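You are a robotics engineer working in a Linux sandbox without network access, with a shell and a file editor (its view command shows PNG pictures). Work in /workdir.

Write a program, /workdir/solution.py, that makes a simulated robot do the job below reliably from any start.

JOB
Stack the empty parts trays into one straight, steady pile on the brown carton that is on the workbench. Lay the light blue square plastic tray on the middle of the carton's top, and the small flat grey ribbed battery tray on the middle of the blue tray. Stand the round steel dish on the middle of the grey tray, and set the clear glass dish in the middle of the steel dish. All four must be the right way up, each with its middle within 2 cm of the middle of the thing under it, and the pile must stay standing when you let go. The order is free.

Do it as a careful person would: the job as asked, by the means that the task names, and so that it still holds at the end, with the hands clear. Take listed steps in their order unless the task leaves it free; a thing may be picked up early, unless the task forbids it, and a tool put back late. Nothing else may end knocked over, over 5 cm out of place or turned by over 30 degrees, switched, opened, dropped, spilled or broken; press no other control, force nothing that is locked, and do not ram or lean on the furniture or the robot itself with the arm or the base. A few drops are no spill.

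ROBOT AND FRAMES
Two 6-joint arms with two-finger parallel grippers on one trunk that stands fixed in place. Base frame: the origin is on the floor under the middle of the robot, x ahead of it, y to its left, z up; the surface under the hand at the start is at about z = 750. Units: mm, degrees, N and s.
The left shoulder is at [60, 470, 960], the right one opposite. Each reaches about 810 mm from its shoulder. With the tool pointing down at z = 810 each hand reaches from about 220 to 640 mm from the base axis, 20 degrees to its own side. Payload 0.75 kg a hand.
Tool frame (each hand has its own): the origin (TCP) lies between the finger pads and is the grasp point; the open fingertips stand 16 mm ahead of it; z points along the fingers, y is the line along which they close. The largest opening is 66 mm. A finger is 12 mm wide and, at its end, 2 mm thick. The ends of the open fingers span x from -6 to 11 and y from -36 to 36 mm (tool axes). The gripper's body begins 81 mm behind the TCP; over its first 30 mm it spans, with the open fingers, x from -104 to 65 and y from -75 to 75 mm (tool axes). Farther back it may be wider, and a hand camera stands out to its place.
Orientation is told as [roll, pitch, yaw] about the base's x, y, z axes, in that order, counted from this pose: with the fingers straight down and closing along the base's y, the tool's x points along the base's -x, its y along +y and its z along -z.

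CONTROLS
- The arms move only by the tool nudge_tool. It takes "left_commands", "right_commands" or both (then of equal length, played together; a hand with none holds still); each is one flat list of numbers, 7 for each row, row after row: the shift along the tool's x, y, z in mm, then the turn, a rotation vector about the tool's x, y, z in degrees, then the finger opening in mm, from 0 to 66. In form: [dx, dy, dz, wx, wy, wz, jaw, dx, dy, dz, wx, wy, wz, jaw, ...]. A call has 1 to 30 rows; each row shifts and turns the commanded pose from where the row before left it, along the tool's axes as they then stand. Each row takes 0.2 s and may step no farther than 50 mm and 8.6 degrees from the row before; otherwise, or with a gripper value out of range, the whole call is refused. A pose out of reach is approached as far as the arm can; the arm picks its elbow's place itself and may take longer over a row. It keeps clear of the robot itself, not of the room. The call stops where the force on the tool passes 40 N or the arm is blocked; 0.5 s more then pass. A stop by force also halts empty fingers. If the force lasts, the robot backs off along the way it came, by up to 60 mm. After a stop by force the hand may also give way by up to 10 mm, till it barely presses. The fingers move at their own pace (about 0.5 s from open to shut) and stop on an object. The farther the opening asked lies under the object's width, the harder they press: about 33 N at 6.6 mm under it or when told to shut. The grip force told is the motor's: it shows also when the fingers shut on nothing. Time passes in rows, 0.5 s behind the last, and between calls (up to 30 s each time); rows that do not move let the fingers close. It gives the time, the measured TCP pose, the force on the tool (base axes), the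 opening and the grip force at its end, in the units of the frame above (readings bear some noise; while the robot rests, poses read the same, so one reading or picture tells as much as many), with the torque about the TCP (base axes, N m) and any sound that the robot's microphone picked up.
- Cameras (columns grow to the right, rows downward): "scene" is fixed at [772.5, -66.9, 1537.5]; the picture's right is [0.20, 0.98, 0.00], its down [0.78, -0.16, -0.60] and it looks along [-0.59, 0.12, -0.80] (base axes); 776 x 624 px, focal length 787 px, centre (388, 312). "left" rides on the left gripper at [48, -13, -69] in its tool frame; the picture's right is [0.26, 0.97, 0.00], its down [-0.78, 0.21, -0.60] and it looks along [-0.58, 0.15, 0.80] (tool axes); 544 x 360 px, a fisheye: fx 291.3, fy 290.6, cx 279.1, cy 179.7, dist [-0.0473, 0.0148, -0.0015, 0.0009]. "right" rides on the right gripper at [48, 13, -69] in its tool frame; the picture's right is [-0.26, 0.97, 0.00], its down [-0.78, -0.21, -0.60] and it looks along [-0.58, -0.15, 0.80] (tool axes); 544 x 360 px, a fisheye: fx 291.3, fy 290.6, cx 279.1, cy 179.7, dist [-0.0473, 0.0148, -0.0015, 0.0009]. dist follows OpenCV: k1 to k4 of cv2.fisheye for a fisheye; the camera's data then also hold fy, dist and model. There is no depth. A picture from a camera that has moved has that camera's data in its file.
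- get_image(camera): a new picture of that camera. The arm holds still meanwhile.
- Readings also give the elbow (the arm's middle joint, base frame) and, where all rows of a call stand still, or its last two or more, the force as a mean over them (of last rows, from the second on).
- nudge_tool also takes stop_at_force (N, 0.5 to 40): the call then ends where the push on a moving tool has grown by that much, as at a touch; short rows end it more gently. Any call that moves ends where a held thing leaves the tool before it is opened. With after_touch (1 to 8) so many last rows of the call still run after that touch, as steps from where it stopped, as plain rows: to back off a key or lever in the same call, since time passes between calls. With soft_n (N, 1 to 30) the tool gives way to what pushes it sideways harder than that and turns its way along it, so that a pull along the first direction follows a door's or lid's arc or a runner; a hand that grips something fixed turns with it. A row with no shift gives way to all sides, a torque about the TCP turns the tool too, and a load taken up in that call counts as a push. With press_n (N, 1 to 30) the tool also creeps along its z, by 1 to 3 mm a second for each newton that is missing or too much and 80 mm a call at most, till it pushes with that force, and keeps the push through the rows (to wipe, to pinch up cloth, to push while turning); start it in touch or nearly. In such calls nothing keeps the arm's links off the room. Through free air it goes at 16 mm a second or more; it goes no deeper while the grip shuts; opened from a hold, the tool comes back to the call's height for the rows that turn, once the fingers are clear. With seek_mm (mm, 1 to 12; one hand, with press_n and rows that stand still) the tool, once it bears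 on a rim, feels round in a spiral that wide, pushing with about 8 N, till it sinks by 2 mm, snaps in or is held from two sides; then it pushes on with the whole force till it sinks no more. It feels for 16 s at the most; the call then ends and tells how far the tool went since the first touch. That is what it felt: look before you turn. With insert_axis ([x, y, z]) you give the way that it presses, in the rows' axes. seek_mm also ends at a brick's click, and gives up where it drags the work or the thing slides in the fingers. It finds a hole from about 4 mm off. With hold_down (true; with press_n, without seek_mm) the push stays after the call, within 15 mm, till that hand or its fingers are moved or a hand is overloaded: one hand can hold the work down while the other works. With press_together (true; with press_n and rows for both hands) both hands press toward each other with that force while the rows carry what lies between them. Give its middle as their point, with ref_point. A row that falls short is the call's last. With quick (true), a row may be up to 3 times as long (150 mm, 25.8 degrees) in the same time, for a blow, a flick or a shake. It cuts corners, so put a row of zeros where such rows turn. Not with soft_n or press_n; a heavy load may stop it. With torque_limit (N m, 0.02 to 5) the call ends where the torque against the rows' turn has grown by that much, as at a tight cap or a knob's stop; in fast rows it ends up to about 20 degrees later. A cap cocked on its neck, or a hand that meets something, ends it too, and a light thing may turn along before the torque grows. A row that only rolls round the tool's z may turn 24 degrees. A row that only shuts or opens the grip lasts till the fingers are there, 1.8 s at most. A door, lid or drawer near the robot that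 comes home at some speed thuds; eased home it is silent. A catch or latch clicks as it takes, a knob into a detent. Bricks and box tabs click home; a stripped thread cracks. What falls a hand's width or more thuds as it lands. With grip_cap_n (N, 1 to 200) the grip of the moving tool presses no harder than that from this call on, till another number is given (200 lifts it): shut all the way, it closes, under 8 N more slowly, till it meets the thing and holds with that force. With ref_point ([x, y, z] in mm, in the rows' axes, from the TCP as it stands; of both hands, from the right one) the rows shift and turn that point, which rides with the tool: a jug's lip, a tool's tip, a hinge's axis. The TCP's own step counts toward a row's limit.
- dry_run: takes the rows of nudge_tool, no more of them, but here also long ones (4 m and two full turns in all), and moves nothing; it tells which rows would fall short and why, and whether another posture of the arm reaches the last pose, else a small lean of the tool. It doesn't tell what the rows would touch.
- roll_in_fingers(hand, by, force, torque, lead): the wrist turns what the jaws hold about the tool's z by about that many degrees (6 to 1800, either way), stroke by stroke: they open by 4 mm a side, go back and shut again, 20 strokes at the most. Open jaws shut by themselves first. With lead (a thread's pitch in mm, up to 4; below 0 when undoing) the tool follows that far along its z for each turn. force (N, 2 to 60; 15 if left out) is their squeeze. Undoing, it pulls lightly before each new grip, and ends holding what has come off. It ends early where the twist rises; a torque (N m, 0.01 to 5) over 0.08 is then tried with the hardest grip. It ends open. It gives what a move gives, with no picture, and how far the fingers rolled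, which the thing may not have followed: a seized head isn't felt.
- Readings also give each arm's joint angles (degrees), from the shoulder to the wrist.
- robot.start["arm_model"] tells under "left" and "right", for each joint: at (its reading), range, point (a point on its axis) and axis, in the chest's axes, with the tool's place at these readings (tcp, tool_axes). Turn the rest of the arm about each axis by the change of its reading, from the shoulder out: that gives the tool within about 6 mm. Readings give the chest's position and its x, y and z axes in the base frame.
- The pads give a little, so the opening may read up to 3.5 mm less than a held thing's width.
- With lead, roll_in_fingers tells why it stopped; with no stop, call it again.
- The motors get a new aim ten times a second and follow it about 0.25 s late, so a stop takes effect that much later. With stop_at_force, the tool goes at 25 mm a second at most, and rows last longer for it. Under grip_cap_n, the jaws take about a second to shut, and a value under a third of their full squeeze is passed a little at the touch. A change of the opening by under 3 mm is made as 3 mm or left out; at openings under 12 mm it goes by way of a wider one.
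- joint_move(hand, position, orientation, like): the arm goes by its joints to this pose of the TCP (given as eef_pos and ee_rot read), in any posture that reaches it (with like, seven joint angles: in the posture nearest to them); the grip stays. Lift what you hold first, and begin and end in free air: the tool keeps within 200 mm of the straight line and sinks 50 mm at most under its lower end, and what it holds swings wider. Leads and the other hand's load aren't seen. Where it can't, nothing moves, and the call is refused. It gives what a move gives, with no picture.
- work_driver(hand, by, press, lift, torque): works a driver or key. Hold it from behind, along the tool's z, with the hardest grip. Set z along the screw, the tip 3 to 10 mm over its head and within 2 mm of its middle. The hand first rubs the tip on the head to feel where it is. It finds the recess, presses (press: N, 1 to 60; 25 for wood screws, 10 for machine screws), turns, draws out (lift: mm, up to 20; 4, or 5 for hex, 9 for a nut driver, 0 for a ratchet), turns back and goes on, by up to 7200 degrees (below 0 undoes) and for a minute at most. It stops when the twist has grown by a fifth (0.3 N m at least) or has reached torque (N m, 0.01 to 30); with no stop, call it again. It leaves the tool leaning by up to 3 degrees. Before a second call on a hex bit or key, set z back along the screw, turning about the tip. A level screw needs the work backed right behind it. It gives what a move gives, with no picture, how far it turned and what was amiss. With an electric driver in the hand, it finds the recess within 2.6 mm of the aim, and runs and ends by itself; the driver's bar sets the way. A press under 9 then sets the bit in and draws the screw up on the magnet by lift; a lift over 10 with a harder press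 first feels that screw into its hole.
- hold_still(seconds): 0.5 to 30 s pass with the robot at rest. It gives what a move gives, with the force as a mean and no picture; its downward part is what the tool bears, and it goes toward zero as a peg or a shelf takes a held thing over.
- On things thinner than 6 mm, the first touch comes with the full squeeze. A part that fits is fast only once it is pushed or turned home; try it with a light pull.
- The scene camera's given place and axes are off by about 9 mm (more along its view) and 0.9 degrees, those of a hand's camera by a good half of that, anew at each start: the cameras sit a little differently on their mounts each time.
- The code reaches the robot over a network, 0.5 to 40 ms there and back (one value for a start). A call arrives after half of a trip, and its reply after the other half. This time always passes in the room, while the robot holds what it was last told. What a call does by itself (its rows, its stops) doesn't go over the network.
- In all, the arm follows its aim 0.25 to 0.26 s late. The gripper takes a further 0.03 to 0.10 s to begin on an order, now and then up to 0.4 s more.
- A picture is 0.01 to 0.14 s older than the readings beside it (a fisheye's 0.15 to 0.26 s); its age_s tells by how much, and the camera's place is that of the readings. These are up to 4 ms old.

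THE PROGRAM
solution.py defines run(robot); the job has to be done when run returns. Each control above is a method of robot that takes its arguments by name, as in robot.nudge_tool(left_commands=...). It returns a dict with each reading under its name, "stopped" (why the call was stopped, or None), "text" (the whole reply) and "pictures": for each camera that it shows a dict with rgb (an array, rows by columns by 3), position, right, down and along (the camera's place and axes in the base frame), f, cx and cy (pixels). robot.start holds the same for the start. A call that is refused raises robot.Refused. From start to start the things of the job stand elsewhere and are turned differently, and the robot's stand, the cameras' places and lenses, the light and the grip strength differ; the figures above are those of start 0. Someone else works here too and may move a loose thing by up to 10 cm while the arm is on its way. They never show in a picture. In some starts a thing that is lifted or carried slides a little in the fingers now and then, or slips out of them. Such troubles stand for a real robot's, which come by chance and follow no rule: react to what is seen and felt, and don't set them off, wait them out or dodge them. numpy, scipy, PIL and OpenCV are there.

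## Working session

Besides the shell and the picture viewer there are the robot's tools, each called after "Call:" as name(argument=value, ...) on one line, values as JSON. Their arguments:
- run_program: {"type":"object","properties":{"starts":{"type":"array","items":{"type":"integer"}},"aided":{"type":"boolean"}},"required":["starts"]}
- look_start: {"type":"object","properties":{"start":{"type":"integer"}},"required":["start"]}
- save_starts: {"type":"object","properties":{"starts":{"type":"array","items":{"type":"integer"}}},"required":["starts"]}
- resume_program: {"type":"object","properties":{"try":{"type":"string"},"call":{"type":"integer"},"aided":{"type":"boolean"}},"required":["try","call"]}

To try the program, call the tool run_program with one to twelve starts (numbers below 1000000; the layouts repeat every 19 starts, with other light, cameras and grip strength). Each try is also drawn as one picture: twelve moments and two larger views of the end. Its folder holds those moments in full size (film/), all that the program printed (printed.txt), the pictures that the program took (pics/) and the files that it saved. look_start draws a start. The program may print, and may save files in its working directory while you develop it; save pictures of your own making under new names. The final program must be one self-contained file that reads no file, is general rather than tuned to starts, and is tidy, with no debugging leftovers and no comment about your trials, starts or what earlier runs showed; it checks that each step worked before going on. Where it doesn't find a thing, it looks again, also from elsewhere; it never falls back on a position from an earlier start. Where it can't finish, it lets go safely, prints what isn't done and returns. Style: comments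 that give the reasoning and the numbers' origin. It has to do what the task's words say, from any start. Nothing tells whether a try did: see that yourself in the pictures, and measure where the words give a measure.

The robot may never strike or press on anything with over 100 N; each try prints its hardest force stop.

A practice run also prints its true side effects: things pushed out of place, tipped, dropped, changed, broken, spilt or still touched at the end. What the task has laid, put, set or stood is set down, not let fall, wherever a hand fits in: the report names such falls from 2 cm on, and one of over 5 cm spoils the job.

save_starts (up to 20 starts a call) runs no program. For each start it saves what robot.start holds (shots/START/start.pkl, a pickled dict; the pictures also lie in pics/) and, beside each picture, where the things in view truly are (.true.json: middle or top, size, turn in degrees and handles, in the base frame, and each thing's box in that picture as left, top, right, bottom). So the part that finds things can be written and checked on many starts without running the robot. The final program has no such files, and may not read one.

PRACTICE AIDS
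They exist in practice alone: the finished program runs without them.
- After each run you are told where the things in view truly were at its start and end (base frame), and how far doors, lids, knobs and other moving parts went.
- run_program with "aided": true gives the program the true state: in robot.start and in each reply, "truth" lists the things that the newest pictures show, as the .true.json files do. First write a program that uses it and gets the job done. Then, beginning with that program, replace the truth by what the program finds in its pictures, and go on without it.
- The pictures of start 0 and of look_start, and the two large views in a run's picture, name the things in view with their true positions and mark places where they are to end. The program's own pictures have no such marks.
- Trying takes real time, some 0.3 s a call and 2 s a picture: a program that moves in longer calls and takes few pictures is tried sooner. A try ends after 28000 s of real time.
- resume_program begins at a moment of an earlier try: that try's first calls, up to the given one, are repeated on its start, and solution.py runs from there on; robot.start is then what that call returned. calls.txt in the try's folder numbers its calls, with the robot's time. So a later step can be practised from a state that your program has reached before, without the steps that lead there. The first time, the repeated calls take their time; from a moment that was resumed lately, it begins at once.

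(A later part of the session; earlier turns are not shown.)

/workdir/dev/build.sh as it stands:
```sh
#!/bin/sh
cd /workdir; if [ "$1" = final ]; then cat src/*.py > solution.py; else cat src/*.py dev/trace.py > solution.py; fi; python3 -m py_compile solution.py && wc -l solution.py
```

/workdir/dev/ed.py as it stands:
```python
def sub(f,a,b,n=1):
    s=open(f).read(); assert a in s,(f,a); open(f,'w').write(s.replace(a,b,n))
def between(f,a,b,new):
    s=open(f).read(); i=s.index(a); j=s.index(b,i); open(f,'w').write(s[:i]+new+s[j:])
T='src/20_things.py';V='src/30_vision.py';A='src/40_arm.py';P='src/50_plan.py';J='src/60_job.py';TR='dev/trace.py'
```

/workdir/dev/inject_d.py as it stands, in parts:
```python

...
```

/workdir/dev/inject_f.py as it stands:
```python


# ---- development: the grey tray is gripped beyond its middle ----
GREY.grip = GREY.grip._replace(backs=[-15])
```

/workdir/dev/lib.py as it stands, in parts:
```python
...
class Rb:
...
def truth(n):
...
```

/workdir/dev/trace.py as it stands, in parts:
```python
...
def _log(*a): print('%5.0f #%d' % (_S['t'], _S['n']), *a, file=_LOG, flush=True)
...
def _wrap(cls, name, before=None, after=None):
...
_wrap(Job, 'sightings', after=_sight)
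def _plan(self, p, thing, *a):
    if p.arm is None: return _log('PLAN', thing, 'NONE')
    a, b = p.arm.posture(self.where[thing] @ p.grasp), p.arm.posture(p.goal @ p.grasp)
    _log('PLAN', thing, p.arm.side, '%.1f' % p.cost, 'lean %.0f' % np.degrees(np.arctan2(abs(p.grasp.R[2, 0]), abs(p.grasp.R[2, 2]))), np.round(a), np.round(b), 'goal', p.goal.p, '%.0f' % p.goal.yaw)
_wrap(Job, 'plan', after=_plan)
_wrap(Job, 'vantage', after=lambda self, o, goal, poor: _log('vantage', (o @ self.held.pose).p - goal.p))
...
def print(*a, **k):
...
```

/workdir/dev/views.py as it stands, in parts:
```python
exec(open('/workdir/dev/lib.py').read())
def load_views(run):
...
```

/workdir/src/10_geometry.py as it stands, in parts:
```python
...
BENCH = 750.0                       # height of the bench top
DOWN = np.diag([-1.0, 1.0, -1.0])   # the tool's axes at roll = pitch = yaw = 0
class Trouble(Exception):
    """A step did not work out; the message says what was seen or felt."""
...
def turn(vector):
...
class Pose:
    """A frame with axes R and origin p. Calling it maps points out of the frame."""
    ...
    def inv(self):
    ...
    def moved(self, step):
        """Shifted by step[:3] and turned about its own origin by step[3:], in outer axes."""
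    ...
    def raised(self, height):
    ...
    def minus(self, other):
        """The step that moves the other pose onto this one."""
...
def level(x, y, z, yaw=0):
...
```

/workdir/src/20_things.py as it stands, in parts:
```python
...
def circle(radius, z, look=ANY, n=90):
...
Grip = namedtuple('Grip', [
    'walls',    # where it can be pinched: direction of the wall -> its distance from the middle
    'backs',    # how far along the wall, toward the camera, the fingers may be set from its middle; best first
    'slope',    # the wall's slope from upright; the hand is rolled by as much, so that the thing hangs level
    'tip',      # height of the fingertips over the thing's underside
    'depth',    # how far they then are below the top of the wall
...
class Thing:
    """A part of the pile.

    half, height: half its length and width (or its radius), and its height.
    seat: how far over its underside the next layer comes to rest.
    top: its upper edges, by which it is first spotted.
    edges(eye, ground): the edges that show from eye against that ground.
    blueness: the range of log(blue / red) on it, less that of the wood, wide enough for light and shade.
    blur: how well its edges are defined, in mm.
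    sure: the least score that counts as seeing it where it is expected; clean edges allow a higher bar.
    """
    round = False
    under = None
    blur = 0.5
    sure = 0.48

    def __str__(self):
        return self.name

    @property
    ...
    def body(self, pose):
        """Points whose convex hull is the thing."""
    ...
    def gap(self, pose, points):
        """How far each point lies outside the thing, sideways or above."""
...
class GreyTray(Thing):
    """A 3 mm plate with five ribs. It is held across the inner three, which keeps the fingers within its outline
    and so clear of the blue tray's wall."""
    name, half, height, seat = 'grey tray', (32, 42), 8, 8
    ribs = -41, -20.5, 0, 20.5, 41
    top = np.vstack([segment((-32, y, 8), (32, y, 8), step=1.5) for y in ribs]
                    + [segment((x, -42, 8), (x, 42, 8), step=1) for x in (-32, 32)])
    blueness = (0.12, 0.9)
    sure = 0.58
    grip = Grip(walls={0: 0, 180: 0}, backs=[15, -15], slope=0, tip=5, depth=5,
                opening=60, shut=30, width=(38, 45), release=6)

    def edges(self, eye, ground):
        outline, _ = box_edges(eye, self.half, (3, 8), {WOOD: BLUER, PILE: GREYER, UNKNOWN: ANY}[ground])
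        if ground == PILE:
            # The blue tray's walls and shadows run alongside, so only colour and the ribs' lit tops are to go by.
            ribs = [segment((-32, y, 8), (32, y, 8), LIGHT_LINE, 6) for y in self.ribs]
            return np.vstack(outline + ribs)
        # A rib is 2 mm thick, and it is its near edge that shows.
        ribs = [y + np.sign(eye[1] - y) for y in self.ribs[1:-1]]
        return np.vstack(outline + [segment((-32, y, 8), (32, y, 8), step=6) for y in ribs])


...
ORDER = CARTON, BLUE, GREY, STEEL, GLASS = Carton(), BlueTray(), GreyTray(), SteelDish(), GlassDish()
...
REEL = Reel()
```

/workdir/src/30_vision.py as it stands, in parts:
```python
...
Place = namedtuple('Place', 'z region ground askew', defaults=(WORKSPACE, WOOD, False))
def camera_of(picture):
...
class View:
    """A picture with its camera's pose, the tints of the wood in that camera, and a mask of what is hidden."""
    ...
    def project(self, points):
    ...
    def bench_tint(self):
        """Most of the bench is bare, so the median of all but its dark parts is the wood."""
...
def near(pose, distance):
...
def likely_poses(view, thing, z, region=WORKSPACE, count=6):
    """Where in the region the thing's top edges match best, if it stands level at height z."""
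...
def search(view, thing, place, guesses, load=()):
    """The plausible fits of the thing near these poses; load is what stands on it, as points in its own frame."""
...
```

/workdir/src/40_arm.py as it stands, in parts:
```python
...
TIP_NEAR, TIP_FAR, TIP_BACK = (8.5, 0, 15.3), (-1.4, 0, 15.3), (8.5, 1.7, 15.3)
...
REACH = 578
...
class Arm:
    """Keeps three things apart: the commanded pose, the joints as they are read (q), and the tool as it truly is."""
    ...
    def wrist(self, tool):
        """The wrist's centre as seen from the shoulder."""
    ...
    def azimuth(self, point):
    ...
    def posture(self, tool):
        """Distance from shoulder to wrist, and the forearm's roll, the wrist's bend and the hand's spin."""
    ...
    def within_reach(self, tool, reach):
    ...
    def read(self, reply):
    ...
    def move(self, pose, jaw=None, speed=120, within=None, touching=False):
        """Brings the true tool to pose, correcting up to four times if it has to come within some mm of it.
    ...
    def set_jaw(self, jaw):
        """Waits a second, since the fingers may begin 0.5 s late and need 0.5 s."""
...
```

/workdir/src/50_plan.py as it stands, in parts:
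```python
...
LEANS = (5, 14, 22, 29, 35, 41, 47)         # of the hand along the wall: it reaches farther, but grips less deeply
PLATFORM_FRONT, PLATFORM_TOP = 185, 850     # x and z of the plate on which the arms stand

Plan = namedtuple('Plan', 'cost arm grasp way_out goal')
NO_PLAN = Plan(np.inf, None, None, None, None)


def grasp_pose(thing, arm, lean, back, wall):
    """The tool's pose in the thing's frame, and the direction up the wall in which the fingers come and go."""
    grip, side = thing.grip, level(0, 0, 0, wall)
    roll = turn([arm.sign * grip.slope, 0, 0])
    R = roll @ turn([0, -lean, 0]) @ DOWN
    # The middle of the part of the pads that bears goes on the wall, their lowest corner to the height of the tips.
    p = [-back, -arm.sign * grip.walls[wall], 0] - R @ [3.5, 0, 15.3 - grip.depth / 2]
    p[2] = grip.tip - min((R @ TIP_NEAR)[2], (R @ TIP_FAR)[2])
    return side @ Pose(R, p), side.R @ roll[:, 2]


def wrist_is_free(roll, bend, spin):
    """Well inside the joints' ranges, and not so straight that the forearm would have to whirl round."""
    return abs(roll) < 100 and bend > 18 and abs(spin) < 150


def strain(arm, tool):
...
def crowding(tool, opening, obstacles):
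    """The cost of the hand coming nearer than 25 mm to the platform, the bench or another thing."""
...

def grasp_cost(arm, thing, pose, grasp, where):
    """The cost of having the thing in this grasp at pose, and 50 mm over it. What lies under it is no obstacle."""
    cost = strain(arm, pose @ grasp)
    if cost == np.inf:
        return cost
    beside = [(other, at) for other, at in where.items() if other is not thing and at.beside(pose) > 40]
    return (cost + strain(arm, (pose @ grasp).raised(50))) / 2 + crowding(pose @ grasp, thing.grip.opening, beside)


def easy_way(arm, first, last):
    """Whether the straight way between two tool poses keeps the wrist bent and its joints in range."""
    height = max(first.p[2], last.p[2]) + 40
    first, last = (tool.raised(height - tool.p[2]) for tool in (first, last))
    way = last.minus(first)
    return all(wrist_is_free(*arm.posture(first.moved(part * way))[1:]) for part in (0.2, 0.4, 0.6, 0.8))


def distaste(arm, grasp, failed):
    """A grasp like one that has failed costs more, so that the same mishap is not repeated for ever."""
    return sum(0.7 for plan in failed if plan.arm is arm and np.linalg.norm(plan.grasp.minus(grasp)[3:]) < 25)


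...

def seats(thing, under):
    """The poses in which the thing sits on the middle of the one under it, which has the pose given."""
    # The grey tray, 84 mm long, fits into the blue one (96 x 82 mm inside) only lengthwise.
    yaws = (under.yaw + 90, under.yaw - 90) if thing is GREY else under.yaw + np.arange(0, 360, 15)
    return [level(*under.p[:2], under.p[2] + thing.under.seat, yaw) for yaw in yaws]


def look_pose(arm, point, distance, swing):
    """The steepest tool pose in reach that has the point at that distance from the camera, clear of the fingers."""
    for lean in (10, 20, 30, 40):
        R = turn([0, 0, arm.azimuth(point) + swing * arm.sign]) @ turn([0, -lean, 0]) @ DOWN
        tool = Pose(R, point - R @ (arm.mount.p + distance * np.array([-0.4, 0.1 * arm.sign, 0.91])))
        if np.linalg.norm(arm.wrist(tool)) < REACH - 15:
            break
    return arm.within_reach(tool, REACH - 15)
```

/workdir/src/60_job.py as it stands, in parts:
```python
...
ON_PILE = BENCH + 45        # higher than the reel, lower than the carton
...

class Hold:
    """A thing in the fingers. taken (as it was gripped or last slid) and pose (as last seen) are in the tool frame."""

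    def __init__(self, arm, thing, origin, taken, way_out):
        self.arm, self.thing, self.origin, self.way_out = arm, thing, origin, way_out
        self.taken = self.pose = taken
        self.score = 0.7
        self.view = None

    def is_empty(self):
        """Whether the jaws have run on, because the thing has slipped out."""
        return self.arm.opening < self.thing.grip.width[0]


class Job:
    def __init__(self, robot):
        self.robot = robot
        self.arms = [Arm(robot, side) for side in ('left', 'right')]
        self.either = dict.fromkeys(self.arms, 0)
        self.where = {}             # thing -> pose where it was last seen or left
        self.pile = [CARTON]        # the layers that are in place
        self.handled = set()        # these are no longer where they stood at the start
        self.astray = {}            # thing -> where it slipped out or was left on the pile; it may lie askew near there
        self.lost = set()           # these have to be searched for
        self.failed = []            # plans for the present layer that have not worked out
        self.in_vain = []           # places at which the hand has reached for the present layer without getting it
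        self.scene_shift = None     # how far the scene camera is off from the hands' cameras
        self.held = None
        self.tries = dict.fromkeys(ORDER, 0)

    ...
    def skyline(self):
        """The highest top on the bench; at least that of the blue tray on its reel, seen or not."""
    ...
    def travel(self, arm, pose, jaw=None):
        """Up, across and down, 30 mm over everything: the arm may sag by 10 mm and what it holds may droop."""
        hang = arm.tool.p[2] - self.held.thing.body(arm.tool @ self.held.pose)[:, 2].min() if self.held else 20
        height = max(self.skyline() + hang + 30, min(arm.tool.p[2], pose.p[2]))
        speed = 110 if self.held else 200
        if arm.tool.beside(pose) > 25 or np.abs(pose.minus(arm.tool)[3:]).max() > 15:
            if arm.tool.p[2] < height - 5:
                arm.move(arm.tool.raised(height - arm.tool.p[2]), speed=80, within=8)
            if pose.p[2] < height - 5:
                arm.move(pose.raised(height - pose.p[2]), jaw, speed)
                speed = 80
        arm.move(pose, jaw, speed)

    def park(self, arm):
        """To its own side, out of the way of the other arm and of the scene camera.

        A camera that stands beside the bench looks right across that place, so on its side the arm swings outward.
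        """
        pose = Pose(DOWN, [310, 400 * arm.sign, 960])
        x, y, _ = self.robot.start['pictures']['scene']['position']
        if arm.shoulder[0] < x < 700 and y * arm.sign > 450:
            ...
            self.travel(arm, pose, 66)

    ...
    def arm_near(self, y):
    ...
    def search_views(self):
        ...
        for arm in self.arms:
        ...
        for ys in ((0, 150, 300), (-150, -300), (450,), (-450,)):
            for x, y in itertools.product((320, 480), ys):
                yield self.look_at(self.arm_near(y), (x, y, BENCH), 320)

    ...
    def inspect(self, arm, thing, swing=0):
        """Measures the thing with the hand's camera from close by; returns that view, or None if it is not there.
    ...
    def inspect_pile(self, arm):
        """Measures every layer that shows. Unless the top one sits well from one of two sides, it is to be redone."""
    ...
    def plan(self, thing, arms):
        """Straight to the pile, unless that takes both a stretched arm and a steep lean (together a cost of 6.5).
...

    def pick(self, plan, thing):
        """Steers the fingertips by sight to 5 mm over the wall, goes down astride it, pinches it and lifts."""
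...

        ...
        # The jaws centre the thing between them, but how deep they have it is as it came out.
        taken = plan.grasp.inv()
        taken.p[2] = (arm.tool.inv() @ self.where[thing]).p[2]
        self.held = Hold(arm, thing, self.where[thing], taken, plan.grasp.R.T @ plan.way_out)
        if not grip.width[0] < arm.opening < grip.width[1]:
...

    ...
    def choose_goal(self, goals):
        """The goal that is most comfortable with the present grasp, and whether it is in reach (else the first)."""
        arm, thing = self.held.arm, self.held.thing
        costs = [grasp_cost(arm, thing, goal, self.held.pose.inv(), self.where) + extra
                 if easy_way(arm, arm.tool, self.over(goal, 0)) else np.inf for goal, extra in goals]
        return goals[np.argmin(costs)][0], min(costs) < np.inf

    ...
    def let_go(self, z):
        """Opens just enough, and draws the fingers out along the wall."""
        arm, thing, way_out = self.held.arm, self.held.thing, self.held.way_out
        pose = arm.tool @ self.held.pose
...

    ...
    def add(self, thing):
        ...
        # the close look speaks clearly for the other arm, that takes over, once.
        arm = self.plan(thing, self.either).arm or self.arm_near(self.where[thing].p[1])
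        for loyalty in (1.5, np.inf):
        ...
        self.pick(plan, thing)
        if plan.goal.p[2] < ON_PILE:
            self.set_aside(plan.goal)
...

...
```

```bash
cd /workdir && nproc && cat > dev/sweep.py <<'E'
"""Plan costs for things moved by up to 100 mm. sweep.py thing"""
exec(open('/workdir/dev/lib.py').read())
from multiprocessing import Pool
thing={'grey':GREY,'steel':STEEL,'glass':GLASS,'blue':BLUE}[sys.argv[1]]
def one(n):
    rng=np.random.default_rng(n)
    rb=Rb(n); job=Job(rb); T=truth(n)
    view=View(rb.start['pictures']['scene'],camera_of(rb.start['pictures']['scene'])); view.wood=view.bench_tint()
    job.scene=lambda:view
    job.where=dict(T)
    for th in ORDER[1:ORDER.index(thing)]:
        p=job.plan(th,job.either)
        goal=p.goal if p.goal.p[2]>ON_PILE else seats(th,job.where[th.under])[0]
        job.where[th]=goal; job.pile.append(th)
    home=job.where[thing]; out=[]
    for r in (55,80,100):
        for a in np.radians(np.arange(0,360,20)+rng.uniform(0,20)):
            pose=level(home.p[0]+r*np.cos(a),home.p[1]+r*np.sin(a),BENCH,home.yaw+rng.uniform(-10,10))
            b=thing.body(pose)
            gaps={o:o.gap(at.raised(BENCH-at.p[2]),b[::2]).min() for o,at in T.items() if o is not thing and (o is CARTON or o is REEL or o not in job.pile)}
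            if min(gaps.values())<3 or b[:,0].min()<175: continue
            job.where[thing]=pose
            p=job.plan(thing,job.either)
            o=min(gaps,key=gaps.get)
            out.append((n,*pose.p[:2],pose.yaw,p.cost,p.arm is not None and p.goal.p[2]<ON_PILE,o.name,gaps[o],p.arm and p.arm.side))
    return out
with Pool(int(sys.argv[2]) if len(sys.argv)>2 else 4) as P: R=sum(P.map(one,range(200,219),1),[])
c=np.array([r[4] for r in R])
print(thing,len(R),'none',np.isinf(c).sum(),'>8',((c>8)&np.isfinite(c)).sum(),'>5',((c>5)&np.isfinite(c)).sum(),'detour',sum(r[5] for r in R))
for r in R:
    if r[4]>8: print('  %d (%d,%d) y%d cost %.1f detour %d near %s %d %s'%r)
E
export OMP_NUM_THREADS=1; time timeout 560 python3 dev/sweep.py grey $(nproc)
```

```text
2
grey tray 776 none 16 >8 10 >5 136 detour 151
  203 (499,-120) y171 cost 15.5 detour 1 near carton 3 right
  203 (545,-109) y-170 cost inf detour 0 near carton 11 None
  204 (434,-49) y-178 cost 9.4 detour 1 near carton 12 right
  204 (455,-49) y172 cost inf detour 0 near carton 11 None
  204 (268,-44) y-175 cost 9.8 detour 1 near glass dish 3 left
  205 (489,-22) y174 cost inf detour 0 near carton 3 None
  206 (458,-93) y-172 cost 9.3 detour 1 near carton 15 right
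  206 (504,-92) y175 cost 8.4 detour 1 near carton 21 right
  206 (525,-86) y173 cost 14.8 detour 1 near carton 21 right
  208 (460,-30) y-177 cost inf detour 0 near carton 7 None
  211 (555,-133) y177 cost inf detour 0 near carton 15 None
  213 (364,21) y173 cost inf detour 0 near carton 7 None
  214 (554,-66) y177 cost inf detour 0 near carton 14 None
  214 (520,-62) y-179 cost inf detour 0 near carton 8 None
  215 (566,-51) y170 cost 8.4 detour 0 near carton 73 right
  215 (542,-22) y-172 cost inf detour 0 near carton 33 None
  215 (525,-15) y-179 cost inf detour 0 near carton 16 None
  215 (506,-14) y171 cost inf detour 0 near carton 3 None
  215 (581,-25) y170 cost inf detour 0 near carton 67 None
  215 (562,-5) y-179 cost inf detour 0 near carton 37 None
  215 (537,7) y171 cost inf detour 0 near carton 12 None
  215 (610,-44) y-179 cost 10.9 detour 1 near carton 99 right
  215 (596,-12) y-179 cost inf detour 0 near carton 68 None
  215 (572,12) y178 cost inf detour 0 near carton 34 None
  216 (518,-89) y173 cost 12.6 detour 1 near carton 9 right
  218 (407,46) y-175 cost 11.1 detour 0 near carton 6 left
real	4m23.387s
user	4m19.230s
sys	0m0.292s
```

```bash
cd /workdir && cp -r src old/src_v8 && cp solution.py old/solution_v8.py && export OMP_NUM_THREADS=1; (timeout 2400 python3 dev/sweep.py steel 1 > /tmp/sw_steel.txt 2>&1 &); (timeout 2400 python3 dev/sweep.py glass 1 > /tmp/sw_glass.txt 2>&1 &); sleep 3; python3 - <<'E'
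import json,glob
t=json.load(open('/workdir/shots/209/pics/000_scene.true.json'))
print(t.keys())
for x in t['things']: print(x['name'],x.get('centre'),x.get('size'),x.get('yaw'))
E
grep -n "grip\b\|\.grip\." src/*.py dev/trace.py dev/inject_*.py | cut -c1-170
```

```text
dict_keys(['time_s', 'things'])
board holder [400.0, 270.0, 797.0] [104.0, 90.0, 14.0] 180.0
sensor board carton [420.0, 50.0, 775.0] [110.0, 150.0, 50.0] 180.0
battery tray [298.0, -72.0, 754.0] [64.0, 84.0, 8.0] 180.0
steel parts dish [381.0, -229.0, 763.0] [90.0, 88.0, 25.0] 95.0
glass dish [296.0, 124.0, 766.0] [84.0, 82.0, 32.0] 165.0
solder wire dispenser [486.0, -128.0, 758.0] [16.0, 16.0, 125.0] 2.0
wire reel [400.0, 270.0, 770.0] [72.0, 70.0, 40.0] 180.0
sensor board [570.0, -130.0, 756.0] [66.0, 80.0, 13.0] -96.0
controller board [570.0, 0.0, 758.0] [94.0, 80.0, 17.0] -83.0
fume extractor switch [703.0, -163.0, 883.0] None None
soldering iron [677.0, -240.0, 794.0] [24.0, 24.0, 195.0] -90.0
soldering iron cord [571.0, -338.0, 757.0] None None
cross screwdriver [590.0, 185.0, 765.0] [204.0, 34.0, 31.0] -175.0
extractor rotor [728.0, -120.0, 815.0] None None
fume extractor [735.0, -120.0, 824.0] [116.0, 148.0, 60.0] -90.0
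src/20_things.py:113:    grip = Grip(walls={0: 43, 90: 50, 180: 43, 270: 50}, backs=[0], slope=0, tip=10.5, depth=5,
src/20_things.py:130:    grip = Grip(walls={0: 0, 180: 0}, backs=[15, -15], slope=0, tip=5, depth=5,
src/20_things.py:149:    grip = Grip(walls=dict.fromkeys(range(0, 360, 15), 42.5), backs=[0], slope=18.5, tip=10, depth=15,
src/20_things.py:162:    grip = Grip(walls=dict.fromkeys(range(0, 360, 15), 40.5), backs=[0], slope=2, tip=19, depth=13,
src/50_plan.py:13:    grip, side = thing.grip, level(0, 0, 0, wall)
src/50_plan.py:14:    roll = turn([arm.sign * grip.slope, 0, 0])
src/50_plan.py:17:    p = [-back, -arm.sign * grip.walls[wall], 0] - R @ [3.5, 0, 15.3 - grip.depth / 2]
src/50_plan.py:18:    p[2] = grip.tip - min((R @ TIP_NEAR)[2], (R @ TIP_FAR)[2])
src/50_plan.py:49:    return (cost + strain(arm, (pose @ grasp).raised(50))) / 2 + crowding(pose @ grasp, thing.grip.opening, beside)
src/50_plan.py:73:    for (arm, handicap), lean, back in itertools.product(arms.items(), LEANS, thing.grip.backs):
src/50_plan.py:74:        awkward = handicap + (lean / 28) ** 2 + (thing.grip.backs[0] - back) / 5
src/50_plan.py:77:                 for grasp, way_out in (grasp_pose(thing, arm, lean, back, wall) for wall in thing.grip.walls)]
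src/60_job.py:31:        return self.arm.opening < self.thing.grip.width[0]
src/60_job.py:249:        Since each new grip is a risk too, 16 mm will do from the third try on.
src/60_job.py:304:        arm, grip = plan.arm, thing.grip
src/60_job.py:312:            return (pose @ plan.grasp).moved(pose.R @ plan.way_out * (grip.depth + gap))
src/60_job.py:314:        self.travel(arm, above(18), grip.opening)
src/60_job.py:327:        goal = above(-grip.depth - 1.5)
src/60_job.py:329:        if arm.tool.p[2] > goal.p[2] + 4 + grip.depth / 3:
src/60_job.py:331:        arm.set_jaw(grip.shut)
src/60_job.py:337:        if not grip.width[0] < arm.opening < grip.width[1]:
src/60_job.py:368:            held.arm.set_jaw(held.thing.grip.shut)
src/60_job.py:488:        arm.set_jaw(arm.opening + thing.grip.release)
src/60_job.py:490:        arm.move(arm.tool.moved(arm.tool.R @ way_out * (thing.grip.depth + 20)), speed=40)
dev/inject_d.py:11:        arm.set_jaw(thing.grip.shut)
dev/inject_e.py:23:        arm.set_jaw(min(66, arm.opening + 24)); arm.move(arm.tool.raised(35), speed=40); arm.set_jaw(thing.grip.shut)
dev/inject_f.py:4:GREY.grip = GREY.grip._replace(backs=[-15])
```

```bash
cd /workdir && cat > /tmp/l.py <<'E'
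exec(open('/workdir/dev/lib.py').read())
rb=Rb(209); m=rb.start['arm_model']['right']; print(m['range'],m['at'])
a=Arm(rb,'right'); print(a.links,a.mount.p)
for pt in [(221,-135,758),(221,-7,758),(230,-300,775),(230,-450,775),(300,-72,758)]:
  for lean in (10,0,-10,-20):
    R = turn([0, 0, a.azimuth(np.array(pt))]) @ turn([0, -lean, 0]) @ DOWN
    tool = Pose(R, pt - R @ (a.mount.p + 215 * np.array([-0.4, 0.1 * a.sign, 0.91])))
    print(pt,lean,tool.p,(tool@a.mount).p,np.round(a.posture(tool)),'%.1f'%crowding(tool,66,[]))
E
python3 /tmp/l.py
```

```text
[[-175.0, 175.0], [-104.0, 70.0], [0.0, 0.0], [2.0, 178.0], [-175.0, 175.0], [-105.0, 126.0], [-175.0, 175.0]] [51.92, 16.73, 0.0, 76.53, -0.02, 87.41, 51.8]
[305.89 299.94 199.71] [ 45.45  14.75 -74.67]
(221, -135, 758) 10 [ 188.51 -186.99  870.1 ] [ 150.19 -232.62  935.74] [296.  -0.  39.   2.] 4.6
(221, -135, 758) 0 [ 197.34 -168.62  878.98] [ 164.35 -203.18  953.65] [352.   0.  54.   1.] 1.3
(221, -135, 758) -10 [ 206.72 -149.13  884.18] [ 179.64 -171.39  965.61] [406.   0.  69.   1.] 0.4
(221, -135, 758) -20 [ 216.34 -129.12  885.55] [ 195.6  -138.21  971.26] [457.   0.  83.   1.] 0.2
(221, -7, 758) 10 [194.6  -62.34 870.1 ] [ 161.69 -112.01  935.74] [409.  -0.  47.   1.] 4.6
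(221, -7, 758) 0 [201.3  -43.08 878.98] [172.43 -81.16 953.65] [465.  -0.  64.   1.] 1.3
(221, -7, 758) -10 [208.41 -22.66 884.18] [184.03 -47.84 965.61] [520.   0.  82.   1.] 0.4
(221, -7, 758) -20 [215.7   -1.69 885.55] [196.13 -13.06 971.26] [573.   0. 102.   1.] 0.2
(230, -300, 775) 10 [ 182.12 -338.3   887.1 ] [ 130.85 -368.66  952.74] [191.  -1.  47.   3.] 0.2
(230, -300, 775) 0 [ 196.55 -323.88  895.98] [ 153.96 -345.57  970.65] [242.  -0.  56.   2.] 0.0
(230, -300, 775) -10 [ 211.84 -308.6   901.18] [ 178.92 -320.64  982.61] [291.   0.  66.   1.] 0.0
(230, -300, 775) -20 [ 227.55 -292.91  902.55] [ 204.97 -294.61  988.26] [338.   0.  76.   1.] 0.0
(230, -450, 775) 10 [ 168.69 -450.39  887.1 ] [ 109.64 -442.45  952.74] [145.  -1.  60.   6.] 0.2
(230, -450, 775) 0 [ 188.94 -448.02  895.98] [ 142.08 -438.65  970.65] [188.   0.  62.   3.] 0.0
(230, -450, 775) -10 [ 210.42 -445.5   901.18] [ 177.12 -434.55  982.61] [232.   0.  68.   2.] 0.0
(230, -450, 775) -20 [ 232.47 -442.92  902.55] [ 213.7  -430.26  988.26] [276.   1.  74.   1.] 0.0
(300, -72, 758) 10 [ 262.74 -120.69  870.1 ] [ 220.29 -162.5   935.74] [384.  -0.  45.   1.] 0.0
(300, -72, 758) 0 [ 273.28 -103.23  878.98] [ 237.16 -134.53  953.65] [441.   0.  62.   1.] 0.0
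(300, -72, 758) -10 [284.45 -84.72 884.18] [ 255.39 -104.32  965.61] [495.   0.  79.   1.] 0.0
(300, -72, 758) -20 [295.92 -65.71 885.55] [274.41 -72.79 971.26] [548.   0.  96.   1.] 0.0
```

```bash
cd /workdir && cat > /tmp/l.py <<'E'
exec(open('/workdir/dev/lib.py').read())
# scene pictures, calibrated on the true things, with lines drawn
ims=[]
for n in (209,228,247,266,213,232):
    rb=Rb(n); pic=rb.start['pictures']['scene']; v=View(pic,camera_of(pic)); v.wood=v.bench_tint(); T=truth(n)
    F=search(v,GREY,Place(BENCH),[T[GREY]]+list(likely_poses(v,GREY,BENCH,near(T[GREY],50),2)))
    if F:
        f=max(F,key=quality); g=f.pose.p; c=v.camera.p; g=c+(g-c)*(BENCH-c[2])/(g[2]-c[2]); v.camera=v.camera.moved(T[GREY].p-g)
    im=cv2.resize(np.clip(255*(pic['rgb'][...,::-1]/255.)**0.6,0,255).astype(np.uint8),None,fx=3,fy=3,interpolation=cv2.INTER_CUBIC)
    for (x,z),col in (((185,850),(0,255,0)),((185,810),(0,255,255)),((185,750),(0,0,255))):
        for p in v.project(np.array([(x,y,z) for y in range(-250,151,12)],float)): cv2.circle(im,tuple(int(a) for a in (p+.5)*3),1,col,-1)
    c=(v.project(np.array([200.,-70,790]))*3).astype(int); im=cv2.copyMakeBorder(im,300,300,300,300,0); ims.append(im[c[1]+300-190:c[1]+300+190,c[0]+300-250:c[0]+300+250]); print(n,pic['position'],bool(F))
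cv2.imwrite('/tmp/m.png',np.vstack([np.hstack(ims[:3]),np.hstack(ims[3:])]))
E
python3 /tmp/l.py
```

```text
209 [ 768.4  514.5 1306.9] True
228 [ 266.7 -636.4 1346.4] True
247 [ 339.9  645.9 1384.5] True
266 [-201.2  477.8 1302.8] True
213 [ 502.2  625.2 1512.6] True
232 [-354.6  394.4 1448.2] True
```

View /tmp/m.png

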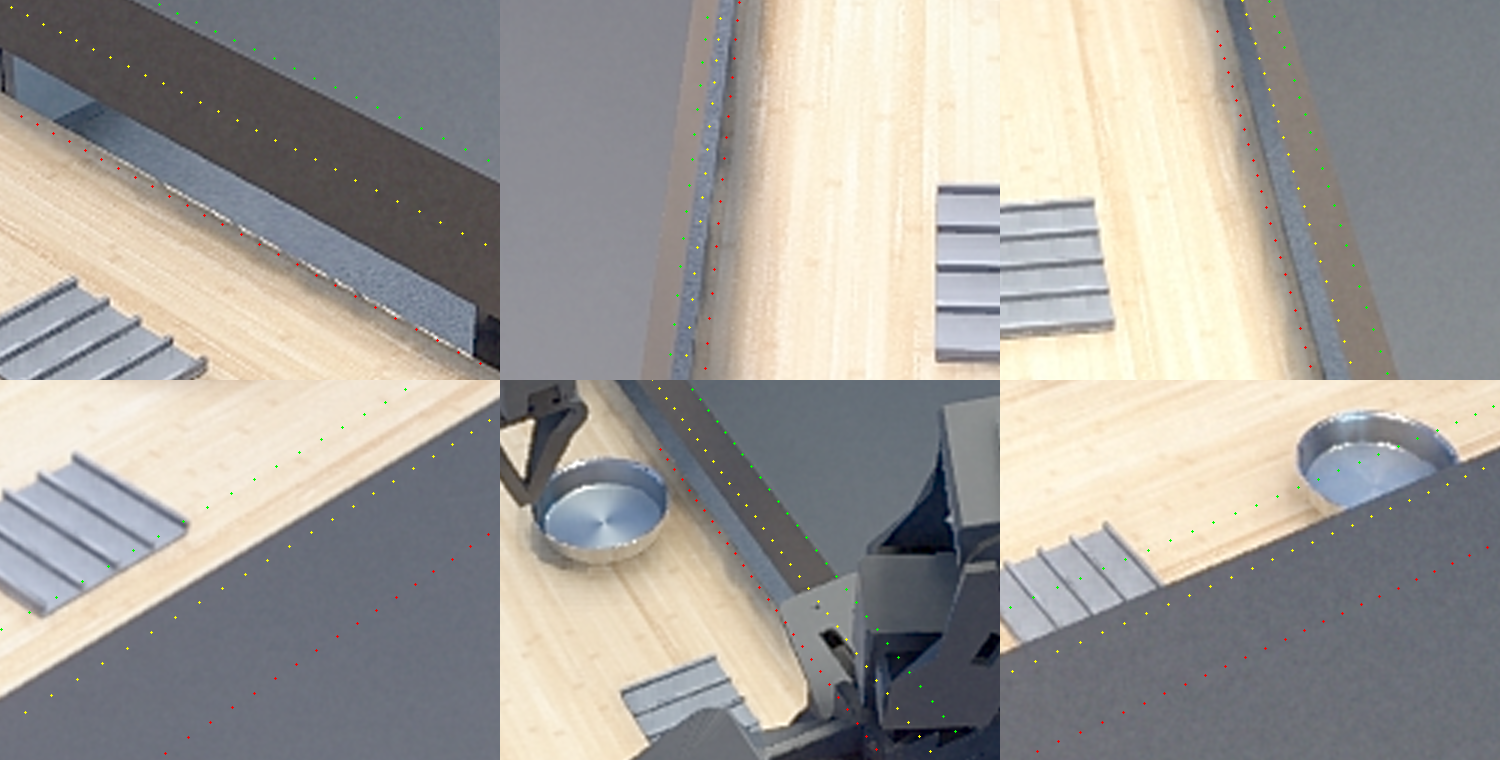

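```bash
cd /workdir && cat > /tmp/e.py <<'E'
exec(open('dev/ed.py').read())
sub(T,"""    'walls',    # where it can be pinched: direction of the wall -> its distance from the middle
""","""    'walls',    # where it can be pinched: the direction of each wall, and its distance from the middle
""")
sub(T,"""    sure: the least score that counts as seeing it where it is expected; clean edges allow a higher bar.
""","""    sure: the least score that counts as seeing it where it is expected; clean edges allow a higher bar.
    grips: the ways to hold it, best first.
""")
sub(T,"""    grip = Grip(walls={0: 43, 90: 50, 180: 43, 270: 50}, backs=[0], slope=0, tip=10.5, depth=5,
                opening=22, shut=0, width=(1.2, 6), release=10)
""","""    grips = [Grip(walls=[(0, 43), (90, 50), (180, 43), (270, 50)], backs=[0], slope=0, tip=10.5, depth=5,
                  opening=22, shut=0, width=(1.2, 6), release=10)]
""")
sub(T,"""    \"\"\"A 3 mm plate with five ribs. It is held across the inner three, which keeps the fingers within its outline
    and so clear of the blue tray's wall.\"\"\"
""","""    \"\"\"A 3 mm plate with five ribs. It is held across the inner three, which keeps the fingers within its outline
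    and so clear of the blue tray's wall. Where that leaves the hand no room, or is too far, two ribs will do.\"\"\"
""")
sub(T,"""    grip = Grip(walls={0: 0, 180: 0}, backs=[15, -15], slope=0, tip=5, depth=5,
                opening=60, shut=30, width=(38, 45), release=6)
""","""    grips = [Grip(walls=list(itertools.product((0, 180), middles)), backs=[15, -15], slope=0, tip=5, depth=5,
                  opening=width + 17, shut=width - 13, width=(width - 5, width + 2), release=6)
             for width, middles in ((43, [0]), (22.5, [-10.25, 10.25]), (22.5, [-30.75, 30.75]))]
""")
sub(T,"""    grip = Grip(walls=dict.fromkeys(range(0, 360, 15), 42.5), backs=[0], slope=18.5, tip=10, depth=15,
                opening=26, shut=0, width=(0.25, 5), release=20)
""","""    grips = [Grip(walls=[(angle, 42.5) for angle in range(0, 360, 15)], backs=[0], slope=18.5, tip=10, depth=15,
                  opening=26, shut=0, width=(0.25, 5), release=20)]
""")
sub(T,"""    grip = Grip(walls=dict.fromkeys(range(0, 360, 15), 40.5), backs=[0], slope=2, tip=19, depth=13,
                opening=26, shut=0, width=(1, 5.2), release=19)
""","""    grips = [Grip(walls=[(angle, 40.5) for angle in range(0, 360, 15)], backs=[0], slope=2, tip=19, depth=13,
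                  opening=26, shut=0, width=(1, 5.2), release=19)]
""")
sub(P,"""PLATFORM_FRONT, PLATFORM_TOP = 185, 850     # x and z of the plate on which the arms stand

Plan = namedtuple('Plan', 'cost arm grasp way_out goal')
NO_PLAN = Plan(np.inf, None, None, None, None)
""","""PLATFORM_FRONT, PLATFORM_TOP = 185, 850     # x and z of the plate on which the arms stand, with 15 mm to spare

# tool is the tool's pose in the thing's frame, way_out the direction up the wall in which the fingers come and go.
Grasp = namedtuple('Grasp', 'arm grip tool way_out')
Plan = namedtuple('Plan', 'cost grasp goal')
NO_PLAN = Plan(np.inf, None, None)
""")
between(P,"def grasp_pose(","def wrist_is_free",'''def grasps(arm, grip, lean, back):
    """One grasp for each of the grip's walls."""
    roll = turn([arm.sign * grip.slope, 0, 0])
    R = roll @ turn([0, -lean, 0]) @ DOWN
    for angle, distance in grip.walls:
        # The middle of the part of the pads that bears goes on the wall, their lowest corner to the tips' height.
        p = [-back, -arm.sign * distance, 0] - R @ [3.5, 0, 15.3 - grip.depth / 2]
        p[2] = grip.tip - min((R @ TIP_NEAR)[2], (R @ TIP_FAR)[2])
        side = level(0, 0, 0, angle)
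        yield Grasp(arm, grip, side @ Pose(R, p), side.R @ roll[:, 2])


''')
between(P,"def grasp_cost(","def easy_way",'''def grasp_cost(thing, pose, grasp, where):
    """The cost of having the thing in this grasp at pose, and 50 mm over it. What lies under it is no obstacle."""
    tool = pose @ grasp.tool
    cost = strain(grasp.arm, tool)
    if cost == np.inf:
        return cost
    beside = [(other, at) for other, at in where.items() if other is not thing and at.beside(pose) > 40]
    return (cost + strain(grasp.arm, tool.raised(50))) / 2 + crowding(tool, grasp.grip.opening, beside)


''')
between(P,"def distaste(","def seats(",'''def distaste(grasp, failed):
    """A grasp like one that has failed costs more, so that the same mishap is not repeated for ever."""
    return sum(0.7 for other in failed if other.arm is grasp.arm and other.grip is grasp.grip
               and np.linalg.norm(other.tool.minus(grasp.tool)[3:]) < 25)


def dip(pose, grasp):
    """A thing that lies askew is not taken by its low side, where the fingers would reach into the layer below."""
    return max(0, pose.p[2] + grasp.tool.p[2] - (pose @ grasp.tool).p[2]) / 2


def best_plan(arms, thing, start, goals, where, failed=()):
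    """The cheapest way to take the thing from start to one of the goals; arms and goals each come with a cost."""
    best = NO_PLAN
    for (rank, grip), (arm, handicap), lean in itertools.product(enumerate(thing.grips), arms.items(), LEANS):
        for back in grip.backs:
            awkward = 1.5 * rank + handicap + (lean / 28) ** 2 + (grip.backs[0] - back) / 5
            picks = [(awkward + grasp_cost(thing, start, grasp, where) + dip(start, grasp) + distaste(grasp, failed),
                      grasp) for grasp in grasps(arm, grip, lean, back) if awkward < best.cost]
            for (cost, grasp), (goal, extra) in itertools.product(sorted(picks, key=lambda pick: pick[0])[:3], goals):
                if cost + extra < best.cost:
                    total = cost + extra + grasp_cost(thing, goal, grasp, where)
                    if total < best.cost and easy_way(arm, start @ grasp.tool, goal @ grasp.tool):
                        best = Plan(total, grasp, goal)
    return best


''')
s=open(P).read(); i=s.index('def look_pose'); open(P,'w').write(s[:i]+'''def look_pose(arm, point, distance, swing):
    """A tool pose that has the point at that distance from the camera, clear of the fingers.

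    The hand leans forward as far as it must to reach, or back so far that the platform is out of the way and does
    not hide the bench within 60 mm of the point.
    """
    def leaning(lean):
        R = turn([0, 0, arm.azimuth(point) + swing * arm.sign]) @ turn([0, -lean, 0]) @ DOWN
        return Pose(R, point - R @ (arm.mount.p + distance * np.array([-0.4, 0.1 * arm.sign, 0.91])))

    def drawback(tool):
        x, _, z = (tool @ arm.mount).p
        hidden = (PLATFORM_FRONT - x) * (PLATFORM_TOP - BENCH) / max(z - PLATFORM_TOP, 1)
        return (max(0, np.linalg.norm(arm.wrist(tool)) - REACH + 15) + 10 * crowding(tool, 66, [])
                + max(0, hidden - max(0, point[0] - 60 - PLATFORM_FRONT)))

    return arm.within_reach(min(map(leaning, (10, 20, 30, 40, 0, -10, -20)), key=drawback), REACH - 15)


''')
# job
between(J,"class Hold:","class Job:",'''class Hold:
    """A thing in the fingers. taken (as it was gripped or last slid) and pose (as last seen) are in the tool frame."""

    def __init__(self, thing, origin, grasp, taken):
        self.thing, self.origin, self.grasp = thing, origin, grasp
        self.arm, self.grip = grasp.arm, grasp.grip
        self.taken = self.pose = taken
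        self.score = 0.7
        self.view = None

    def is_empty(self):
        """Whether the jaws have run on, because the thing has slipped out."""
        return self.arm.opening < self.grip.width[0]


''')
sub(J,"# plans for the present layer that have not worked out","# grasps of the present layer that have not worked out")
sub(J,"""        height = max(self.skyline() + hang + 30, min(arm.tool.p[2], pose.p[2]))
""","""        swings_over_platform = min(arm.tool.p[0], pose.p[0]) < PLATFORM_FRONT + 100
        top = max(self.skyline(), PLATFORM_TOP - 15 if swings_over_platform else BENCH)
        height = max(top + hang + 30, min(arm.tool.p[2], pose.p[2]))
""")
sub(J,"itertools.product((320, 480), ys)","itertools.product((320, 480, 230), ys)")
sub(J,"""        arm, grip = plan.arm, thing.grip
""","""        arm, grip = grasp.arm, grasp.grip
""")
sub(J,"def pick(self, plan, thing):","def pick(self, thing, grasp):")
sub(J,"(pose @ plan.grasp).moved(pose.R @ plan.way_out *","(pose @ grasp.tool).moved(pose.R @ grasp.way_out *")
sub(J,"taken = plan.grasp.inv()","taken = grasp.tool.inv()")
sub(J,"Hold(arm, thing, self.where[thing], taken, plan.grasp.R.T @ plan.way_out)","Hold(thing, self.where[thing], grasp, taken)")
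sub(J,"held.arm.set_jaw(held.thing.grip.shut)","held.arm.set_jaw(held.grip.shut)")
sub(J,"""        arm, thing = self.held.arm, self.held.thing
        costs = [grasp_cost(arm, thing, goal, self.held.pose.inv(), self.where) + extra
""","""        arm, grasp = self.held.arm, self.held.grasp._replace(tool=self.held.pose.inv())
        costs = [grasp_cost(self.held.thing, goal, grasp, self.where) + extra
""")
sub(J,"arm, thing, way_out = self.held.arm, self.held.thing, self.held.way_out","arm, thing, grasp = self.held.arm, self.held.thing, self.held.grasp")
sub(J,"arm.set_jaw(arm.opening + thing.grip.release)","arm.set_jaw(arm.opening + grasp.grip.release)")
sub(J,"arm.move(arm.tool.moved(arm.tool.R @ way_out * (thing.grip.depth + 20)), speed=40)","arm.move(arm.tool.moved((arm.tool @ grasp.tool.inv()).R @ grasp.way_out * (grasp.grip.depth + 20)), speed=40)")
between(J,"        arm = self.plan(thing, self.either).arm","        if plan.goal.p[2] < ON_PILE:","""        plan = self.plan(thing, self.either)
        arm = plan.grasp.arm if plan.grasp else self.arm_near(self.where[thing].p[1])
        for loyalty in (1.5, np.inf):
            self.inspect_pile(arm)
            if not self.inspect(arm, thing):
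                raise Trouble(f'the {thing} is not where it was last seen')
            plan = self.plan(thing, {other: 0 if other is arm else loyalty for other in self.arms})
            if not plan.grasp:
                raise Trouble(f'neither arm can take the {thing} to the pile')
            if plan.grasp.arm is arm:
                break
            arm = plan.grasp.arm
        self.failed.append(plan.grasp)      # till it has worked
        self.pick(thing, plan.grasp)
""")
between(TR,"def _plan(","_wrap(Job, 'plan'","""def _plan(self, p, thing, *a):
    if p.grasp is None: return _log('PLAN', thing, 'NONE')
    g = p.grasp; a, b = g.arm.posture(self.where[thing] @ g.tool), g.arm.posture(p.goal @ g.tool)
    _log('PLAN', thing, g.arm.side, '%.1f' % p.cost, 'g%d' % [x is g.grip for x in thing.grips].index(True), 'lean %.0f' % np.degrees(np.arctan2(abs(g.tool.R[2, 0]), abs(g.tool.R[2, 2]))), np.round(a), np.round(b), 'goal', p.goal.p, '%.0f' % p.goal.yaw)
""")
sub('dev/inject_d.py','thing.grip.shut','thing.grips[0].shut')
sub('dev/inject_e.py','thing.grip.shut','thing.grips[0].shut')
sub('dev/inject_f.py','GREY.grip = GREY.grip._replace(backs=[-15])','GREY.grips = [GREY.grips[0]._replace(backs=[-15])]')
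sub('dev/sweep.py',"p.arm is not None and p.goal.p[2]<ON_PILE,o.name,gaps[o],p.arm and p.arm.side))","p.grasp is not None and p.goal.p[2]<ON_PILE,o.name,gaps[o],p.grasp and (p.grasp.arm.side,[g is p.grasp.grip for g in thing.grips].index(True))))")
sub('dev/sweep.py',"            job.where[thing]=pose\n","            if any(np.linalg.norm(b[:,:2]-c,axis=1).min()<r for c,r in clutter): continue\n            job.where[thing]=pose\n")
sub('dev/sweep.py',"    job.where=dict(T)\n","    job.where=dict(T)\n    clutter=[(np.array(t['centre'][:2]),35 if 'board' in t['name'] else 12) for t in json.load(open(f'/workdir/shots/{n}/pics/000_scene.true.json'))['things'] if t['name'] not in NAME.values() and 'centre' in t]\n")
E
python3 /tmp/e.py && sh dev/build.sh && grep -n "plan\.\(arm\|way\)\|\.way_out\|held\.way" src/*.py dev/inject*.py; cat /tmp/sw_steel.txt /tmp/sw_glass.txt; cat dev/inject_f.py
```

```text
1552 solution.py
src/60_job.py:315:            return (pose @ grasp.tool).moved(pose.R @ grasp.way_out * (grip.depth + gap))
src/60_job.py:493:        arm.move(arm.tool.moved((arm.tool @ grasp.tool.inv()).R @ grasp.way_out * (grasp.grip.depth + 20)), speed=40)


# ---- development: the grey tray is gripped beyond its middle ----
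GREY.grips = [GREY.grips[0]._replace(backs=[-15])]
```

Call:
run_program(starts=[322,323], aided=true)

```text
start 322: the program ran to its end; ended at 202 s after 131 calls; force stops 0; side effects: none; picture: runs/040_start322/film.png
truly, at the start (base frame, mm): board holder middle [500.0, 320.0, 797.0], turned 180.0 degrees; sensor board carton middle [444.0, 76.0, 775.0], turned 89.0 degrees; battery tray middle [412.0, -94.0, 754.0], turned 180.0 degrees; steel parts dish middle [448.0, -278.0, 763.0], turned -87.0 degrees; glass dish middle [374.0, 256.0, 766.0], turned -60.0 degrees; solder wire dispenser middle [586.0, -78.0, 758.0], turned 2.0 degrees; sensor board middle [670.0, -80.0, 756.0], turned -96.0 degrees; wire reel middle [500.0, 320.0, 770.0], turned 180.0 degrees; soldering iron cord middle [671.0, -288.0, 757.0]; controller board middle [670.0, 50.0, 758.0], turned -83.0 degrees; soldering iron middle [777.0, -190.0, 794.0], turned -90.0 degrees; fume extractor switch middle [803.0, -113.0, 883.0], turned to -12.0 degrees (shut -12.0, open 12.0); cartridge fuse middle [595.0, -450.0, 753.0], turned -11.0 degrees
truly, at the end (base frame, mm): board holder middle [445.0, 73.0, 807.0], turned 134.0 degrees; sensor board carton middle [444.0, 76.0, 775.0], turned 89.0 degrees; battery tray middle [447.0, 70.0, 813.0], turned -136.0 degrees; steel parts dish middle [446.0, 71.0, 830.0], turned 16.0 degrees; glass dish middle [446.0, 71.0, 848.0], turned -118.0 degrees; wire reel middle [500.0, 320.0, 770.0], turned 180.0 degrees; cartridge fuse middle [595.0, -450.0, 753.0], turned -11.0 degrees; cartridge fuse middle [595.0, -500.0, 753.0], turned -11.0 degrees; leather desk pad middle [474.0, -688.0, 751.0], turned -179.0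 degrees; usb stick middle [639.0, -541.0, 754.0], turned -110.0 degrees; magnifying glass middle [670.0, 550.0, 759.0], turned -160.0 degrees; soldering iron cord middle [671.0, -288.0, 757.0]; rechargeable battery middle [700.0, -390.0, 757.0], turned 180.0 degrees
truly, parts that move: fume extractor switch turns from -12 (shut) to 12 (open) degrees: -12 at the start, -12 to -12 on the way, -12 at the end; extractor rotor turns from 0 (shut) to 360 (open) degrees: 0 at the start, 0 to 0 on the way, 0 at the end; temperature knob turns from 0 (shut) to 240 (open) degrees: 0 at the start, 0 to 0 on the way, 0 at the end

start 323: the program ran to its end; ended at 229 s after 148 calls; force stops 0; side effects: none; picture: runs/040_start323/film.png
truly, at the start (base frame, mm): board holder middle [400.0, 270.0, 797.0], turned 180.0 degrees; sensor board carton middle [420.0, 50.0, 775.0], turned 180.0 degrees; battery tray middle [298.0, -72.0, 754.0], turned 180.0 degrees; steel parts dish middle [381.0, -229.0, 763.0], turned 95.0 degrees; glass dish middle [296.0, 124.0, 766.0], turned 165.0 degrees; solder wire dispenser middle [486.0, -128.0, 758.0], turned 2.0 degrees; wire reel middle [400.0, 270.0, 770.0], turned 180.0 degrees; sensor board middle [570.0, -130.0, 756.0], turned -96.0 degrees; controller board middle [570.0, 0.0, 758.0], turned -83.0 degrees; cross screwdriver middle [590.0, 185.0, 765.0], turned -175.0 degrees; fume extractor switch middle [703.0, -163.0, 883.0], turned to -12.0 degrees (shut -12.0, open 12.0); soldering iron middle [677.0, -240.0, 794.0], turned -90.0 degrees; soldering iron cord middle [571.0, -338.0, 757.0]; extractor rotor middle [728.0, -120.0, 815.0], turned to 0.0 degrees (shut 0.0, open 360.0); fume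 extractor middle [735.0, -120.0, 824.0], turned -90.0 degrees; antistatic brush middle [672.0, 110.0, 756.0], turned -172.0 degrees
truly, at the end (base frame, mm): board holder middle [421.0, 51.0, 807.0], turned 90.0 degrees; sensor board carton middle [420.0, 50.0, 775.0], turned 180.0 degrees; battery tray middle [419.0, 53.0, 813.0], turned 180.0 degrees; steel parts dish middle [419.0, 52.0, 830.0], turned 172.0 degrees; glass dish middle [419.0, 52.0, 848.0], turned 74.0 degrees; wire reel middle [400.0, 270.0, 770.0], turned 180.0 degrees; cartridge fuse middle [495.0, -500.0, 753.0], turned -11.0 degrees; cartridge fuse middle [495.0, -550.0, 753.0], turned -11.0 degrees; magnifying glass middle [570.0, 500.0, 759.0], turned -160.0 degrees; soldering iron cord middle [571.0, -338.0, 757.0]; rechargeable battery middle [600.0, -440.0, 757.0], turned 180.0 degrees; usb stick middle [538.0, -591.0, 754.0], turned -110.0 degrees; solder wire dispenser middle [486.0, -128.0, 758.0], turned 2.0 degrees; cross screwdriver middle [590.0, 185.0, 765.0], turned -175.0 degrees; leather desk pad middle [374.0, -738.0, 751.0], turned -179.0 degrees; rechargeable battery middle [600.0, -600.0, 757.0], turned 180.0 degrees
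truly, parts that move: fume extractor switch turns from -12 (shut) to 12 (open) degrees: -12 at the start, -12 to -12 on the way, -12 at the end; extractor rotor turns from 0 (shut) to 360 (open) degrees: 0 at the start, 0 to 0 on the way, 0 at the end
```

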